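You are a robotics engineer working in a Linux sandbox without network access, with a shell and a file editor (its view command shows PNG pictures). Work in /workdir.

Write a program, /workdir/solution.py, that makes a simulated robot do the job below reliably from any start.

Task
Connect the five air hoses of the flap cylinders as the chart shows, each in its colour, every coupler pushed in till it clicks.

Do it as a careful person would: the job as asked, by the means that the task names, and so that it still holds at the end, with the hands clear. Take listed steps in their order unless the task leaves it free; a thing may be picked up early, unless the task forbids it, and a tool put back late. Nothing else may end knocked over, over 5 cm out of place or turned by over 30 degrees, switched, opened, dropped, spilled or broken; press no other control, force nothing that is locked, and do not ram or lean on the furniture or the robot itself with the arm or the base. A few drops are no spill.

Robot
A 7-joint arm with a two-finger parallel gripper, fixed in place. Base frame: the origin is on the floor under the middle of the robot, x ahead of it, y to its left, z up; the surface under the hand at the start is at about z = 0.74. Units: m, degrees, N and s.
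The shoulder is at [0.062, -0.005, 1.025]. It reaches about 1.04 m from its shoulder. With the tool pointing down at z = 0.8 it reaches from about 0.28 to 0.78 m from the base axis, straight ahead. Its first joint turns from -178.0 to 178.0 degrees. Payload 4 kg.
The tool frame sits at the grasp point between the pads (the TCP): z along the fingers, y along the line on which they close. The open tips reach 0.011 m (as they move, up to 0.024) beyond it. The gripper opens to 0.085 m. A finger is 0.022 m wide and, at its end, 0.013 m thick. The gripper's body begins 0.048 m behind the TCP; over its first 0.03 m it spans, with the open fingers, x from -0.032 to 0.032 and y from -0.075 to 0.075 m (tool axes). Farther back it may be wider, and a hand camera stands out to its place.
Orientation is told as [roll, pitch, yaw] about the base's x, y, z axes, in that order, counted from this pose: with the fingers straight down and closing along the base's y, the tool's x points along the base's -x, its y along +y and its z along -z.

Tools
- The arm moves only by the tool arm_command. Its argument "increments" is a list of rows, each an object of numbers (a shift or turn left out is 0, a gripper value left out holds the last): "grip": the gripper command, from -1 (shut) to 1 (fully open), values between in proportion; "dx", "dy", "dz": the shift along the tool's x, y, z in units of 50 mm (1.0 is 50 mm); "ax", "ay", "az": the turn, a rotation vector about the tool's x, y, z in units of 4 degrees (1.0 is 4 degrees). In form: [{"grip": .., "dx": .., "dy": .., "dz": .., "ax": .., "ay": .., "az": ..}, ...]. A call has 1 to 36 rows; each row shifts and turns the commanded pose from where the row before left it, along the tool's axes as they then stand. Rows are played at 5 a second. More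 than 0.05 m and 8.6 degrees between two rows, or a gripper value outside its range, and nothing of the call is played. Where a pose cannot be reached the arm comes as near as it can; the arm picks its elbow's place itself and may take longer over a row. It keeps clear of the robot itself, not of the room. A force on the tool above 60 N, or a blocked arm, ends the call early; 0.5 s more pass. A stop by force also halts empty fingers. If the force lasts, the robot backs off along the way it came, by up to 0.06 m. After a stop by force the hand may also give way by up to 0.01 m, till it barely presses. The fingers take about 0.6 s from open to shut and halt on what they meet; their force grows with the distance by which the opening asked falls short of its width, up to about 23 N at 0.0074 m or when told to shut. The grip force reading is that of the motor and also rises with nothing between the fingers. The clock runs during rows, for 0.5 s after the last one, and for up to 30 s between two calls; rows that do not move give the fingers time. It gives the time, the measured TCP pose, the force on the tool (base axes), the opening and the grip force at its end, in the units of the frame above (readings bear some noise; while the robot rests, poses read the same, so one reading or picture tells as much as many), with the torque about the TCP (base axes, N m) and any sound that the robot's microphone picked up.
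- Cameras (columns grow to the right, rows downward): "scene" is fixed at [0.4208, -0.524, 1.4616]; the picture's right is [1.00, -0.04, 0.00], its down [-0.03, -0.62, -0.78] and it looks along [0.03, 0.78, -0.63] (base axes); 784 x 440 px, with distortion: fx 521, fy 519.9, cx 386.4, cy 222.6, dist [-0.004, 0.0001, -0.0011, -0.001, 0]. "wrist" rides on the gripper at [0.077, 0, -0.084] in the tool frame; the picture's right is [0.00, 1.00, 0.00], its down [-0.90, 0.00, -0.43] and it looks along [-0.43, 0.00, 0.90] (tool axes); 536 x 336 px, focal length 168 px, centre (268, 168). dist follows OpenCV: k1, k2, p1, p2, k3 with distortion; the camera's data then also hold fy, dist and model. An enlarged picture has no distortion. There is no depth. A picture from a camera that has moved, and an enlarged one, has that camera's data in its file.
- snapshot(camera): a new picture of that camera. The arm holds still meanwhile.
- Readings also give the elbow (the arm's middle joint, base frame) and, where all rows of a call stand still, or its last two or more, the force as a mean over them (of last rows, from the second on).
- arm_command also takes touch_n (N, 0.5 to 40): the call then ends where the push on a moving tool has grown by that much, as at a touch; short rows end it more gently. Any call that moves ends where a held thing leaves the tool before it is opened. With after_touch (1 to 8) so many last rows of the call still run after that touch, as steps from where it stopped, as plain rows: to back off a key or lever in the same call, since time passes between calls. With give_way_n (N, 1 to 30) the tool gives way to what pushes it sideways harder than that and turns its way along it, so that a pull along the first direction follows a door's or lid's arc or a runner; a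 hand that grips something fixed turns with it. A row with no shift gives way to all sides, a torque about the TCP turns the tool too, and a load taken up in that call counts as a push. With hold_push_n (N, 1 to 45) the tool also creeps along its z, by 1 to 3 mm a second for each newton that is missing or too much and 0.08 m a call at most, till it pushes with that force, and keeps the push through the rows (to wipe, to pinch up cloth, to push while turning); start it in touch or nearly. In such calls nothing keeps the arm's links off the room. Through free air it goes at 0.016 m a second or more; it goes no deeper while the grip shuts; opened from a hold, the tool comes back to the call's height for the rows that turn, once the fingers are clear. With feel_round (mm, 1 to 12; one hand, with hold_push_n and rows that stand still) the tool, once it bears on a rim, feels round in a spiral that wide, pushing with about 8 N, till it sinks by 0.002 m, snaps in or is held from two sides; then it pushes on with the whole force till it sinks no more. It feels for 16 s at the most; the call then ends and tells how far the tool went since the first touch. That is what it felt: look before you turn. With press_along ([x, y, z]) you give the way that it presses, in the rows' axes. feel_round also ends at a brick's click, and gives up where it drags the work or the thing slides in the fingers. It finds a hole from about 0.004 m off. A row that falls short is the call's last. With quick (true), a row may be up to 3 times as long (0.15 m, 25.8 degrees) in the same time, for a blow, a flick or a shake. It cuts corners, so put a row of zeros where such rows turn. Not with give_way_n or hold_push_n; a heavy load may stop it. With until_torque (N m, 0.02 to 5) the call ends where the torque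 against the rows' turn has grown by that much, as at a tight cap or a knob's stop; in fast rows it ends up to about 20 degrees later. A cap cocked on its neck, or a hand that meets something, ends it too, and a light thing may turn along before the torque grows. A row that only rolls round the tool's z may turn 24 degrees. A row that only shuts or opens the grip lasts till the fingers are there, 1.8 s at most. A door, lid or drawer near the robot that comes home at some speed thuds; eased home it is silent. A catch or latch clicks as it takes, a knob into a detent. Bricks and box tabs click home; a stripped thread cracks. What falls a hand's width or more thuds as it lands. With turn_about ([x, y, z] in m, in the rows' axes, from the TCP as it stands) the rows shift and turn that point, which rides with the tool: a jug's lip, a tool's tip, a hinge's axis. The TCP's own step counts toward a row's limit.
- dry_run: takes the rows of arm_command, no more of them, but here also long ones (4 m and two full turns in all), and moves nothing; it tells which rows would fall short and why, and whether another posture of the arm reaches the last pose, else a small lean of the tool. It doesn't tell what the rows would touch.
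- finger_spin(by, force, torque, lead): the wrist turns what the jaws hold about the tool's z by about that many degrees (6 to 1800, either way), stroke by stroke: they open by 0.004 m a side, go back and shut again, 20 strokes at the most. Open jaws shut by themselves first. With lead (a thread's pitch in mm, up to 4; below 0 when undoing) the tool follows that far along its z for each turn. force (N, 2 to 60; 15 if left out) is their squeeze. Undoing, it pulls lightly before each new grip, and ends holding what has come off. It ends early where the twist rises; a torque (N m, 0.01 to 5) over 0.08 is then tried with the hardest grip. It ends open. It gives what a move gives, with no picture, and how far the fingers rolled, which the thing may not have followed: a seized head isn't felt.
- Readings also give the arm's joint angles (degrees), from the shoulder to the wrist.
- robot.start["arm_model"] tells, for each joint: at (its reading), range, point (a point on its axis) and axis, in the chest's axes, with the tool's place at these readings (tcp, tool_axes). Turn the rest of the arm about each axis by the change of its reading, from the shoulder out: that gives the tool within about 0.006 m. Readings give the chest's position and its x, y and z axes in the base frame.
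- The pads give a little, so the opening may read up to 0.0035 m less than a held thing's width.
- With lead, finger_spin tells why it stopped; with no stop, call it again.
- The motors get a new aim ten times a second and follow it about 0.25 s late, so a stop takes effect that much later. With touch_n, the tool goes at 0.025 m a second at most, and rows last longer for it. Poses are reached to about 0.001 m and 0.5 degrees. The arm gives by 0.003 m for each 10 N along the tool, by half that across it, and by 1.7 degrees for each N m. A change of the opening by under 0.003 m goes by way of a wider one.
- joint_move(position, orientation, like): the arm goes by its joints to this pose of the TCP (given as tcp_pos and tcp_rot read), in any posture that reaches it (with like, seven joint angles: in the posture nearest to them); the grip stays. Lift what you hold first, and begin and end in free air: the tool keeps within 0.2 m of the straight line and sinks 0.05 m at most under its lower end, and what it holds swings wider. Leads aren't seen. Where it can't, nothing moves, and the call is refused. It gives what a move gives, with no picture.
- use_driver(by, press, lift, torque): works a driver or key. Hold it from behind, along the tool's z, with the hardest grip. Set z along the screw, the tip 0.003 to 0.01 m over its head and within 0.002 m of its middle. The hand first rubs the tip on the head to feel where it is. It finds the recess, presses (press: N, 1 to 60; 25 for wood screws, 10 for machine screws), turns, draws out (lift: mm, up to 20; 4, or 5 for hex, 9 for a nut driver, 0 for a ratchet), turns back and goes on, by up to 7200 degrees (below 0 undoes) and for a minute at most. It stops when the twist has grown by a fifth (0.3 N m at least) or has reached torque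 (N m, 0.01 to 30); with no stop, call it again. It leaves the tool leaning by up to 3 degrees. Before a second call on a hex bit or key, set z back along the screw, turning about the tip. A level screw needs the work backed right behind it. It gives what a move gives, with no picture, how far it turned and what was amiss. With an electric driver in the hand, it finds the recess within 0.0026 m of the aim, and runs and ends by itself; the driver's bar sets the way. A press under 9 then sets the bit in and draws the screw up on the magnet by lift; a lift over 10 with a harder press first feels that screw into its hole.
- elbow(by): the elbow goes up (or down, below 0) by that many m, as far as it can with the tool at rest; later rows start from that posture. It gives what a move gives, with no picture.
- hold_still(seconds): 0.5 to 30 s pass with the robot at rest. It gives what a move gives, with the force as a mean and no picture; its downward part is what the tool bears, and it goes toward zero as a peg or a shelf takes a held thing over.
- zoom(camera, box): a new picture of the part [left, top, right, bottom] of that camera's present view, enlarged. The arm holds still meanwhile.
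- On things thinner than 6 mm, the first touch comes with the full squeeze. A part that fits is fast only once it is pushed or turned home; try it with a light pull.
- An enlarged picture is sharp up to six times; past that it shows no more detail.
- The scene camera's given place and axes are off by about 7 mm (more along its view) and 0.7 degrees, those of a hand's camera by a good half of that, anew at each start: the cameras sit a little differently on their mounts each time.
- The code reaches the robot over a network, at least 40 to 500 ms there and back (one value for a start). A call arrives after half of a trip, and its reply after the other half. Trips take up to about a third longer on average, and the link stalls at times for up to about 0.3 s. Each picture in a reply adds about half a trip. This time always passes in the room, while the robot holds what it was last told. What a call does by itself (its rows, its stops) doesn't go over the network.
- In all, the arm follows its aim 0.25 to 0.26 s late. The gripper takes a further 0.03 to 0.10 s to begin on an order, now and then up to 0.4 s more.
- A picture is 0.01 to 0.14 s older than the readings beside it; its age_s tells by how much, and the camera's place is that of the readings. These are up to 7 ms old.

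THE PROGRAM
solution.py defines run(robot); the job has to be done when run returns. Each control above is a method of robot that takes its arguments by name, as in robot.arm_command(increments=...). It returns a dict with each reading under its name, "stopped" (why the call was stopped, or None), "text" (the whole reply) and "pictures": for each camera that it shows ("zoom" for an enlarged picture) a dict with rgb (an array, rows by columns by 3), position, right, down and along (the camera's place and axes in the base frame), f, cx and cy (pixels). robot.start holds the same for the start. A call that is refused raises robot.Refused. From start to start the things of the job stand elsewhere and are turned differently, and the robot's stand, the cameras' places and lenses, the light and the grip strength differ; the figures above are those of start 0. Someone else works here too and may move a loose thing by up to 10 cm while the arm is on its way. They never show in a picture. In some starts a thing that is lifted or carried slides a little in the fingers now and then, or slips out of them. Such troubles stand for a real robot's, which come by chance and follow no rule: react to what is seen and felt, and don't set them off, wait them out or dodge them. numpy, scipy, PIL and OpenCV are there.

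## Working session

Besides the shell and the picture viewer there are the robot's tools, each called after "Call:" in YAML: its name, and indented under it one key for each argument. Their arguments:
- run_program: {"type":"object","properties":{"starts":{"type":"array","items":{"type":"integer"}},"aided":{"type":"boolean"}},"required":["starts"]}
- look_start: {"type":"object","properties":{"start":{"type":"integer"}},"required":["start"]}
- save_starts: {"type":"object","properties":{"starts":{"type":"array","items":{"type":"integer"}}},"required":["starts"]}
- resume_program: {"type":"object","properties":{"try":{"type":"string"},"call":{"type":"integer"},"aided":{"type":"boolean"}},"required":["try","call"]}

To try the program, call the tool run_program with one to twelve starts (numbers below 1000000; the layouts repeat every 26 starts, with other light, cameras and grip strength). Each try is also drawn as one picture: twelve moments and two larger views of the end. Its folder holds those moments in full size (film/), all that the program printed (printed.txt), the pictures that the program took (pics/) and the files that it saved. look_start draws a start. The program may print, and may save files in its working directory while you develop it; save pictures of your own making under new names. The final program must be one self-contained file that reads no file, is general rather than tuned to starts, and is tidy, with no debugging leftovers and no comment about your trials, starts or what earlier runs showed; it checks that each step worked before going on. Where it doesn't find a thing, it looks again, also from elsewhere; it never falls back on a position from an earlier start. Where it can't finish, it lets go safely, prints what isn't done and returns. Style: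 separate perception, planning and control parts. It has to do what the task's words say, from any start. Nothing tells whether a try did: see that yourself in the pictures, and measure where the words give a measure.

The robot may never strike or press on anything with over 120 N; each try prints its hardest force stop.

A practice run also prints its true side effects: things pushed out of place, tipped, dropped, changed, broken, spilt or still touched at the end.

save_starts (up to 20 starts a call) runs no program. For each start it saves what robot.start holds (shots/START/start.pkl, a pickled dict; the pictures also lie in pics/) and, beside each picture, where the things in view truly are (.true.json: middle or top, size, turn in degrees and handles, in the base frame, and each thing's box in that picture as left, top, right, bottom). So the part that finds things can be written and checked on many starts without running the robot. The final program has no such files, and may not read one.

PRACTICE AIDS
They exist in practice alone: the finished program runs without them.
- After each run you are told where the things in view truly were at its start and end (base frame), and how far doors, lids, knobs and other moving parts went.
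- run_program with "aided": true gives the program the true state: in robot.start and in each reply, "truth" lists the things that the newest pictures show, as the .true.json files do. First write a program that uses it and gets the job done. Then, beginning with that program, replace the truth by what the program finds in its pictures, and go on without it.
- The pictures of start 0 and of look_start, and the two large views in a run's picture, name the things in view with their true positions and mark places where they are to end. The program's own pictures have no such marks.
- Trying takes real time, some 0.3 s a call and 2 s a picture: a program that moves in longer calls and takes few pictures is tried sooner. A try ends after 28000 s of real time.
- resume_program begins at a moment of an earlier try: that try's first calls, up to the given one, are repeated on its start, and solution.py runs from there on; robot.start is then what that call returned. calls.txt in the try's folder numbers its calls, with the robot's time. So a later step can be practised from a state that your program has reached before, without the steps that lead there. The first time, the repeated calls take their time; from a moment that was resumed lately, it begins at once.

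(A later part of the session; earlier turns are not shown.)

View /workdir/runs/019_start23/film.png

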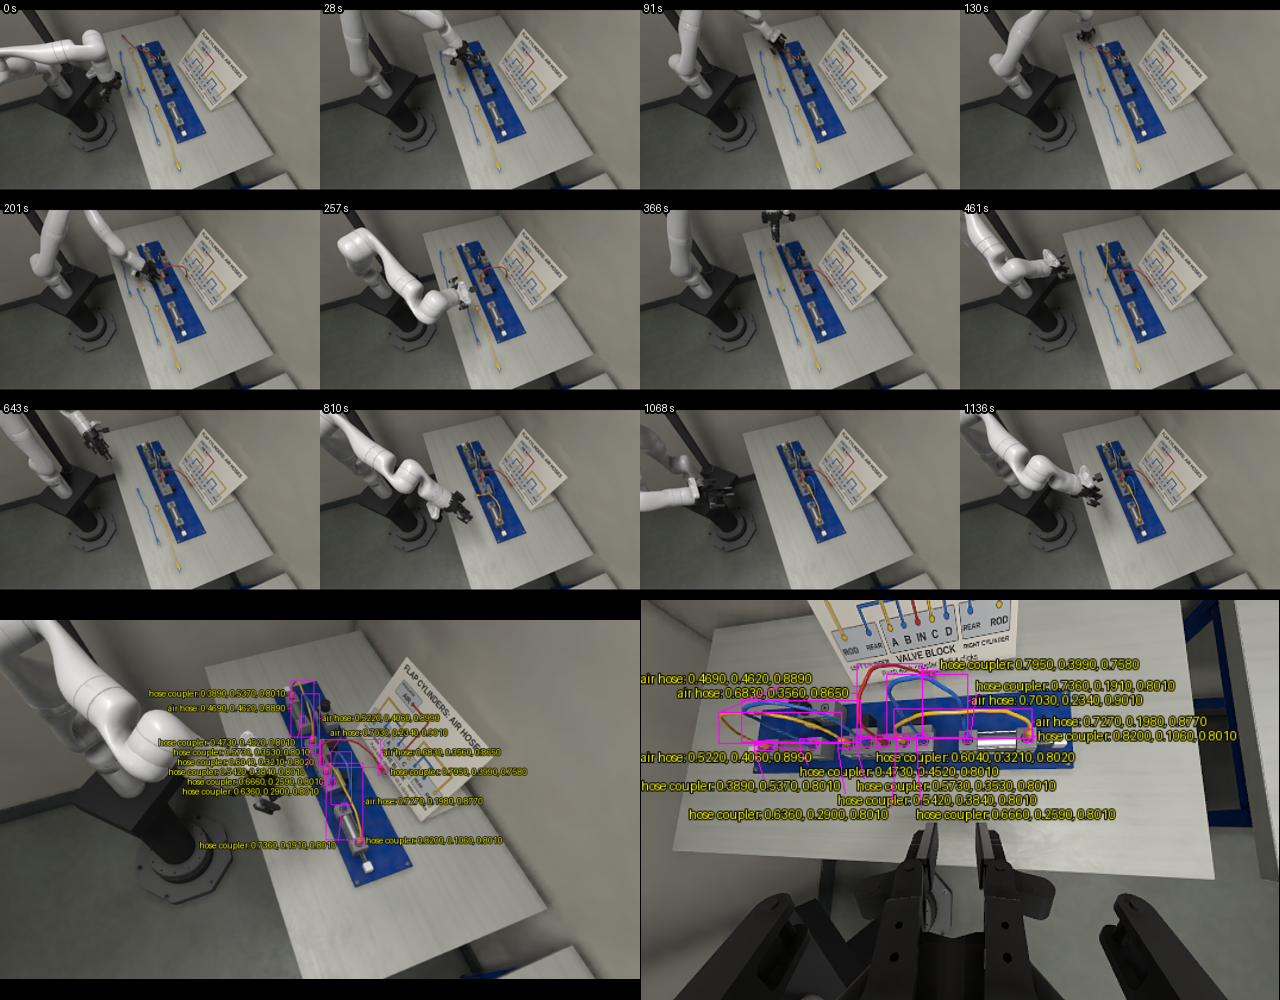

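```bash
cd /workdir && cat dev/src/55_grasp.py
```

```text
# ======================================================================================
# Planning: grasps
# ======================================================================================

LEANS = (38.0, 45.0, 52.0)
ROLLS = (0, 4, -4, 9, -9, 18, -18, 32, -32, 48, -48, 65, -65, 85, -85, 110, -110, 135, -135, 160, -160)
TOE_PLACE = 0.0065       # how far along the coupler the pads reach
STAND_OFF = 0.04


@dataclass
class Grasp:
    """A way to take a coupler: the fingers lean toward its tip, and the camera is on the tip's side."""
    coupler: Coupler
    lean: float
    side: np.ndarray
    opening: float
    pose: Pose
    cost: float

    @property
    def held(self):
        return self.coupler.in_tool(self.pose)

    def backed(self, span):
        """The pose that far back on the way in."""
        return self.pose.shifted(-span * unit(self.side + self.lean / 150.0 * self.coupler.axis - 0.4 * UP))


def grasp_of(coupler, lean, side, obstacles, least_depth=0.0038):
    """The deepest grasp from one side with the opening that fits best, or None."""
    side = unit(side - (side @ coupler.axis) * coupler.axis)
    sine, cosine = np.sin(np.radians(lean)), np.cos(np.radians(lean))
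    x, z = cosine * coupler.axis - sine * side, cosine * side + sine * coupler.axis
    axes = np.column_stack([x, np.cross(z, x), z])
    if z[2] > -0.3:
        return None

    def pose_at(depth):
        heel = coupler.at(TOE_PLACE - 2 * PAD_HALF_WIDTH * cosine) + depth * side
        return Pose(heel - axes @ [-PAD_HALF_WIDTH, 0.0, PAD_END], axes)

    if strain(pose_at(0.007)) > 1:
        return None
    best = None
    for opening, narrowness in ((0.032, 0.0), (0.024, 0.3), (0.019, 1.0)):
        fingers, depths = hand_points(opening)[0], np.arange(0.011, least_depth, -0.0004)
        tips = pose_at(0.0).to_base(fingers[fingers[:, 2] > 0.01])
        free = obstacles.rig.clearance(tips + depths[:, None, None] * side).min(axis=1) > 0.0003
        if not free.any():
            continue
        depth = depths[free.argmax()]
        grasp = Grasp(coupler, lean, side, opening, pose_at(depth), 0.0)
        rooms = [obstacles.room(grasp.backed(span), opening) for span in (0.0, 0.012, 0.026, STAND_OFF)]
        fingers_fixed, hand_fixed, fingers_loose, hand_loose = np.min([astuple(room) for room in rooms], axis=0)
        if fingers_fixed < 0.0002 or hand_fixed < 0.002 or fingers_loose < -0.002 or hand_loose < -0.012:
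            continue
        grasp.cost = (narrowness + 2 * crowding(depth, 0.009) + 2 * crowding(hand_fixed, 0.012)
                      + 1.5 * crowding(fingers_loose, 0.004) + 0.7 * crowding(hand_loose, 0.01)
                      + strain(grasp.pose) ** 2)
        best = grasp if best is None or grasp.cost < best.cost else best
        if fingers_loose > 0.004 and depth > 0.006 and hand_fixed > 0.008:
            break
    return best


def grasps_of(coupler, obstacles, leans=LEANS, rolls=ROLLS, side=None, least_depth=0.0038):
    """The grasps that have room, rolled round the coupler from a side, or from above."""
    side = unit(coupler.axis[2] * coupler.axis - UP + [1e-4, 0.0, 0.0]) if side is None else side
    grasps = [grasp_of(coupler, lean, turn(roll * coupler.axis) @ side, obstacles, least_depth)
              for lean, roll in product(leans, rolls)]
    return [grasp for grasp in grasps if grasp is not None]


def adapted(grasp, seen, obstacles):
    """The best grasp like a planned one for the coupler as it is seen from near by, or None."""
    side = turn_onto(grasp.coupler.axis, seen.axis) @ grasp.side
    options = grasps_of(seen, obstacles, grasp.lean + np.array([0, -4, 4]), (0, 4, -4, 8, -8, 14, -14), side)
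    return min(options, default=None, key=lambda option: option.cost + ((option.lean - grasp.lean) / 8.0) ** 2
               + (angle_between(option.side, side) / 25.0) ** 2)


def side_look(grasp, obstacles):
    """A pose before the stand-off from which the coupler is seen from another side."""
    poses = [clear_of_shoulder(grasp.backed(STAND_OFF + 0.02).shifted(rise * UP + aside * grasp.pose.axes[:, 1]))
             for rise in (0.03, 0.06) for aside in (0.07, -0.07)]

    def cost(pose):
        rooms = [obstacles.room(step, grasp.opening) for step in [pose, *path(pose, grasp.backed(STAND_OFF), step=0.02)]]
        return strain(pose) + max(4 * crowding(room.fixed, 0.02) + crowding(room.loose, 0.015) for room in rooms)

    return min(poses, key=cost)


def lifted(grasp, rig):
    """The pose in which a thing that was just taken is clear of the blocks."""
    start = grasp.backed(0.01)
    return clear_of_shoulder(start.shifted(max(rig.origin[2] + 0.055 - grasp.coupler.middle[2], 0.02) * UP))


# ======================================================================================
# Planning: plugging a coupler in
# ======================================================================================

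RELEASE_OPENING = 0.026
GATE_AHEAD, GATE_ABOVE = 0.05, 0.03
ARCH_SPAN = 0.24         # how far from an upright coupler the hose's other end comes to stand


def upright_pose(held, heading, tip):
    """The tool's pose at which the held coupler points straight down with its tip at a place."""
    side = unit(np.cross(held.axis, [0.0, 1.0, 0.0]))
    in_tool = np.column_stack([held.axis, side, np.cross(held.axis, side)])
    axes = np.column_stack([-UP, level(heading), np.cross(-UP, level(heading))]) @ in_tool.T
    return Pose(tip - axes @ held.at(TIP), axes)


@dataclass
class Seating:
    """The poses in which a held coupler is brought before a port, over it and home."""
    port: str
    heading: float
    gate: Pose
    hover: Pose
    home: Pose
    cost: float = 0.0


def seating_of(held, port, heading, obstacles):
    """The seating with the fingers pointing along a heading, or None where there is no room for it."""
    mouth = obstacles.rig.port(port)
    gate, hover, home = (upright_pose(held, heading, mouth + offset) for offset in (
        GATE_ABOVE * UP - GATE_AHEAD * level(heading), 0.012 * UP, (SEATED_HEIGHT - TIP) * UP))
    if strain(home) > 0.9:
        return None
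    gate = clear_of_shoulder(gate)
    rooms = [obstacles.room(pose, RELEASE_OPENING) for pose in (home, hover, gate)]
    hand_fixed = min(room.hand_fixed for room in rooms)
    if hand_fixed < 0.004 or min(room.fingers_fixed for room in rooms) < 0.001:
        return None
    return Seating(port, heading, gate, hover, home,
                   2 * crowding(hand_fixed, 0.018) + 0.4 * crowding(min(room.loose for room in rooms), 0.012)
                   + strain(home) ** 2 + (wrapped(heading - obstacles.rig.yaw - 90.0) / 75.0) ** 2)


def far_end(hose, near_end):
    """Where the hose's other end is, as far as that is known."""
    if hose.whole:
        return max(hose.line[[0, -1]], key=lambda end: distance(end, near_end))
    return hose.line[-1] + (HOSE_LENGTH - TRACE_STEP * len(hose.line)) * unit((hose.line[-1] - near_end) * [1, 1, 0])


def trailed(end, stops, chord):
    """Where a hose's loose end comes to lie when the other is carried through the stops, about a chord away."""
    for start, goal in zip(stops, stops[1:]):
        for place in np.linspace(start, goal, 12):
            away = (end - place) * [1, 1, 0]
            span = np.linalg.norm(away)
            end = end + unit(away) * (np.clip(span, chord - 0.02, chord + 0.02) - span)
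    return end


def lies_under(hose, hoses):
    """Whether another loose hose lies across this one."""
    for other in hoses:
        if other is not hose and not other.ports:
            gaps = hose.line[:, None] - other.line
            if np.any((np.linalg.norm(gaps[..., :2], axis=-1) < 0.006) & (gaps[..., 2] < -0.003)):
                return True
    return False


def overhangs(hose, rig):
    """Whether the hose hangs over the bench's edge."""
    return rig.to_rig(hose.line)[:, 2].min() < BENCH_Z - 0.015


def gap_on_bench(points, obstacles):
    """The level distance of points from the nearest hose or coupler that lies low."""
    low = obstacles.loose[obstacles.rig.to_rig(obstacles.loose)[:, 2] < 0.0]
    return distance(points[..., None, :2], low[:, :2]).min(axis=-1, initial=1.0)


def trailing_cost(end, port, other_port, obstacles):
    """How badly a hose's loose end would stand for being plugged in next."""
    rig = obstacles.rig
    wanted = azimuth_of(np.sign(PORTS[other_port][0] - PORTS[port][0]) * rig.right - 0.7 * rig.back)
    return ((wrapped(azimuth_of(end - rig.port(port)) - wanted) / 45.0) ** 2 + 6.0 * (port == "AIR")
            + 4.0 * ramp(rig.to_rig(end)[1], -0.06, -0.02) + crowding(gap_on_bench(end, obstacles), 0.035))


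@dataclass
class Plugging:
    """How one coupler gets into one port: the hand's winding at the grasp, and its turn on the way."""
    link: Link
    hose: Hose
    grasp: Grasp
    seating: Seating
    winding: float
    yaw_turn: float
    cost: float

    def carry(self, bench, start, held, seating):
        """The way from a lifted pose to over the port, or None."""
        poses = carrying_route(Obstacles(bench, self.hose), start, seating.gate, self.yaw_turn, held)
        return poses and poses + path(seating.gate, seating.hover, step=0.015)

    def poses(self, bench):
        """The first pose near the coupler and all after it, or None."""
        grasp, seating = self.grasp, self.seating
        look, up = side_look(grasp, Obstacles(bench, grasp.coupler)), lifted(grasp, bench.rig)
        carry = self.carry(bench, up, grasp.held, seating)
        return carry and [look, *path_through(look, grasp.backed(STAND_OFF), grasp.pose, up), *carry,
                          *retreat(seating.home)[:5]]

    def resembles(self, other):
        return (self.grasp.coupler is other.grasp.coupler and self.seating.port == other.seating.port
                and abs(self.winding - other.winding) < 20 and abs(self.seating.heading - other.seating.heading) < 15)


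def pluggings(link, hose, bench):
    """All ways to plug a loose coupler of the hose into an open port of the link."""
    rig, others, plans = bench.rig, Obstacles(bench, hose), []
    for coupler in hose.loose:
        grasps, end = grasps_of(coupler, Obstacles(bench, coupler)), far_end(hose, coupler.middle)
        for port, other_port in (link.ports, link.ports[::-1]):
            if port in bench.plugged or not grasps:
                continue
            mouth, new_end = rig.port(port), end
            cost = 2.5 * sum(distance(place, coupler.middle) < 0.015 for place in bench.mishaps)
            if not hose.ports:
                new_end = trailed(end, [coupler.middle, mouth - GATE_AHEAD * rig.back, mouth], ARCH_SPAN)
                cost += (trailing_cost(new_end, port, other_port, others) + distance(coupler.middle, mouth) / 0.3
                         + lies_under(hose, bench.hoses))
            trailing, new_trailing = azimuth_of(end - coupler.middle), azimuth_of(new_end - mouth)
            seatings = {}
            for grasp in grasps:
                if grasp.lean not in seatings:
                    found = (seating_of(grasp.held, port, rig.yaw + 90.0 + off, others) for off in range(-90, 91, 10))
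                    seatings[grasp.lean] = [seating for seating in found if seating is not None]
                before = wrapped(grasp.pose.yaw_and_swing()[0] - trailing)
                for seating in seatings[grasp.lean]:
                    after = wrapped(seating.heading - new_trailing)
                    yaw_turn = after - before + wrapped(new_trailing - trailing)
                    change = yaw_turn - wrapped(bearing_of(seating.home) - bearing_of(grasp.pose))
                    winding = winding_of(grasp.pose, 180.0 - change / 2)
                    wound = max(overwound(winding), overwound(winding + change))
                    if max(abs(before), abs(after)) <= 130 and wound < 1.5:
                        plans.append(Plugging(link, hose, grasp, seating, winding, yaw_turn, (
                            cost + grasp.cost + seating.cost + wound ** 2 + 0.2 * ((grasp.lean - 45.0) / 7.0) ** 2
                            + 0.3 * ((after - before) / 90.0) ** 2 + ((abs(after) - 70.0) / 45.0) ** 2)))
    return plans


# ======================================================================================
# Planning: laying a hose's end out in the open
# ======================================================================================

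@dataclass
class Shifting:
    """How a hose is pinched near an end, and the pose in which it is let go."""
    hose: Hose
    grasp: Grasp
    width: float
    goal: Pose
    winding: float
    yaw_turn: float
    cost: float

    def carry(self, bench):
        """The way from the pinch to over the goal."""
        over_plate = bench.rig.to_rig(self.hose.line)[:, 1].max() > -0.03 and not self.hose.ports
        height = max(self.grasp.pose.place[2], self.goal.place[2]) + (0.09 if over_plate else 0.045)
        first, second = (clear_of_shoulder(pose.shifted((height - pose.place[2]) * UP))
                         for pose in (self.grasp.pose, self.goal))
        return (path(self.grasp.pose, first, step=0.015) + path(first, second, self.yaw_turn, 0.02, 6.0)
                + path(second, self.goal.shifted(0.02 * UP), step=0.015))

    def poses(self, bench):
        """The first pose near the hose and all after it, or None."""
        first, carry = self.grasp.backed(STAND_OFF), self.carry(bench)
        obstacles = Obstacles(bench)
        if min(obstacles.room(pose, self.width).fixed for pose in carry) < 0.0:
            return None
        return [first, *path_through(first, self.grasp.pose), *carry, self.goal]

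    def resembles(self, other):
        return distance(self.grasp.pose.place, other.grasp.pose.place) < 0.02 and abs(self.winding - other.winding) < 25


def open_place(hose, line, bench):
    """The best place on the bench for the first end of the hose's line: its cost, the place and the hose's turn."""
    rig, others, end, places = bench.rig, Obstacles(bench, hose), line[0], []
    tail = rig.port(hose.ports[0]) if hose.ports else far_end(hose, end)
    grid = plane_grid(rig.to_base([0.0, 0.0, BENCH_Z]), rig.right, rig.back,
                      np.arange(-0.42, 0.421, 0.02), np.arange(-0.205, -0.099, 0.015)).reshape(-1, 3)
    for place in grid[(distance(grid[:, :2], end[:2]) > 0.03) & (distance(grid[:, :2], end[:2]) < 0.5)]:
        new_tail = tail if hose.ports else trailed(tail, [end, place], HOSE_LENGTH - 0.01)
        way = unit((place - new_tail) * [1, 1, 0])
        yaw_turn = wrapped(azimuth_of(way) - azimuth_of(end - tail))
        stretch = place + np.outer([-0.06, -0.03, 0.0, 0.025, 0.05], way)
        cost = ((distance(place[:2], end[:2]) / 0.25) ** 2 + ((rig.to_rig(place)[1] + 0.15) / 0.08) ** 2
                + 5 * crowding(gap_on_bench(stretch, others) + [0.02, 0.01, 0, 0, 0.005], 0.04).max()
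                + (yaw_turn / 90.0) ** 2 + 4 * ramp(rig.to_rig(stretch[2:])[:, 1].max(), -0.1, -0.06))
        if hose.ports:
            cost += ((distance(place[:2], tail[:2]) - ARCH_SPAN + 0.01) / 0.015) ** 2
        else:
            u, v, _ = rig.to_rig(np.linspace(place, new_tail - 0.04 * way, 12)).T
            pushed = max((new_tail - tail) @ unit(tail - end), 0.0)
            cost += (3 * np.mean((v > PLATE[2]) & (np.abs(u) < PLATE[1])) + 2 * (way @ rig.back) ** 2
                     + 20 * np.mean((v < BENCH_FRONT) | (np.abs(u) > BENCH_SIDE)) + (pushed / 0.06) ** 2)
        places.append((cost, place, yaw_turn))
    return min(places, key=lambda p: p[0], default=None)


def pinches_near(hose, line, bench):
    """Ways to pinch the hose near the first end of its line: the grasp, the width that it holds and a cost."""
    pinches = [(grasp, 2 * SLEEVE_RADIUS, 0.0) for coupler in hose.loose if distance(coupler.middle, line[0]) < 0.05
               for axis in (coupler.axis, -coupler.axis)
               for grasp in grasps_of(replace(coupler, middle=coupler.at(-0.006), axis=axis),
                                      Obstacles(bench, coupler), (0.0, 20.0), ROLLS[:7], least_depth=0.0013)]
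    for k in range(3, min(len(line) - 2, 22), 2):
        if bench.rig.to_rig(line[k])[2] < 0.15:
            pinches += [(grasp, 2 * HOSE_RADIUS, (k / 14.0) ** 2) for axis in np.outer([1, -1], unit(line[k - 2] - line[k + 2]))
                        for grasp in grasps_of(Coupler(hose.colour, line[k], axis), Obstacles(bench),
                                               (0.0, 25.0), (0, 18, -18), least_depth=0.0013)]
    return pinches


def shiftings(hose, bench):
    """All ways to lay a loose end of the hose where there is room to take its coupler."""
    floor, plans = bench.rig.origin[2] + BENCH_Z, []
    lines = [hose.line[::-1]] if hose.ports else [hose.line, hose.line[::-1]] if hose.whole else [hose.line]
    for line in lines:
        if len(line) > 6 and (best := open_place(hose, line, bench)):
            cost, place, yaw_turn = best
            for grasp, width, remoteness in pinches_near(hose, line, bench):
                goal = Pose(place + turn(yaw_turn * UP) @ (grasp.pose.place - line[0]), grasp.pose.turned(yaw_turn).axes)
                rise = floor + 0.002 - goal.to_base(hand_points(0.032)[0])[:, 2].min()
                goal = goal.shifted((max(rise, 0.03) if hose.ports else rise) * UP)
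                winding = winding_of(grasp.pose, 180.0 - yaw_turn / 2)
                failures = sum(distance(mishap, grasp.coupler.middle) < 0.012 for mishap in bench.mishaps)
                plans.append(Shifting(hose, grasp, width, goal, winding, yaw_turn, (
                    cost + grasp.cost + remoteness + 1.5 * failures + strain(goal) ** 2
                    + 2 * max(overwound(winding), overwound(winding + yaw_turn)))))
    return plans


# ======================================================================================
# Planning: what to do next
# ======================================================================================

@dataclass
class Errand:
    """A plan that the arm's joints allow: the posture to begin in, the way down and the poses after it."""
    plan: object
    posture: np.ndarray
    way_down: list
    onward: list
    cost: float


def errands(plans, bench, linkage):
    """The best of the plans that the arm's joints allow, from the cheapest on."""
    tried, found = [], []
    for plan in sorted(plans, key=lambda p: p.cost):
        if len(tried) == 25 or len(found) > 2 and plan.cost > min(errand.cost for errand in found):
            break
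        if any(map(plan.resembles, tried)):
            continue
        tried.append(plan)
        if poses := plan.poses(bench):
            way_down, obstacles = approach(poses[0], plan.winding), Obstacles(bench)
            rooms = [obstacles.room(pose, plan.grasp.opening) for pose in way_down]
            awkwardness, posture = linkage.rehearse(way_down + poses[1:])
            if posture is not None and awkwardness < np.inf and min(room.fixed for room in rooms) > 0.004:
                found.append(Errand(plan, posture, way_down, poses[1:],
                                    plan.cost + awkwardness + 0.5 * max(crowding(room.loose, 0.01) for room in rooms)))
    return sorted(found, key=lambda errand: errand.cost)


def next_links(links, bench):
    """The links to work on now: a half-done one, else the one at the back, else those of one side."""
    for wanted in (bench.done_ends, lambda link: "AIR" in link.ports, lambda link: link.middle < 0):
        if any(map(wanted, links)):
            return list(filter(wanted, links))
    return links


def hose_for(link, hoses, bench, anywhere):
    """The hose that hangs in a port of the link, else the nearest free one of its colour on its side; or None."""
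    def place(hose):
        return bench.rig.to_rig(hose.line)[:, 0].mean()

    return min((hose for hose in hoses if hose.colour == link.colour and hose.ports == bench.done_ends(link)
                and (hose.ports or anywhere or np.sign(link.middle) * place(hose) > -0.03)),
               key=lambda hose: abs(place(hose) - link.middle) + 0.1 * (not hose.whole), default=None)
```

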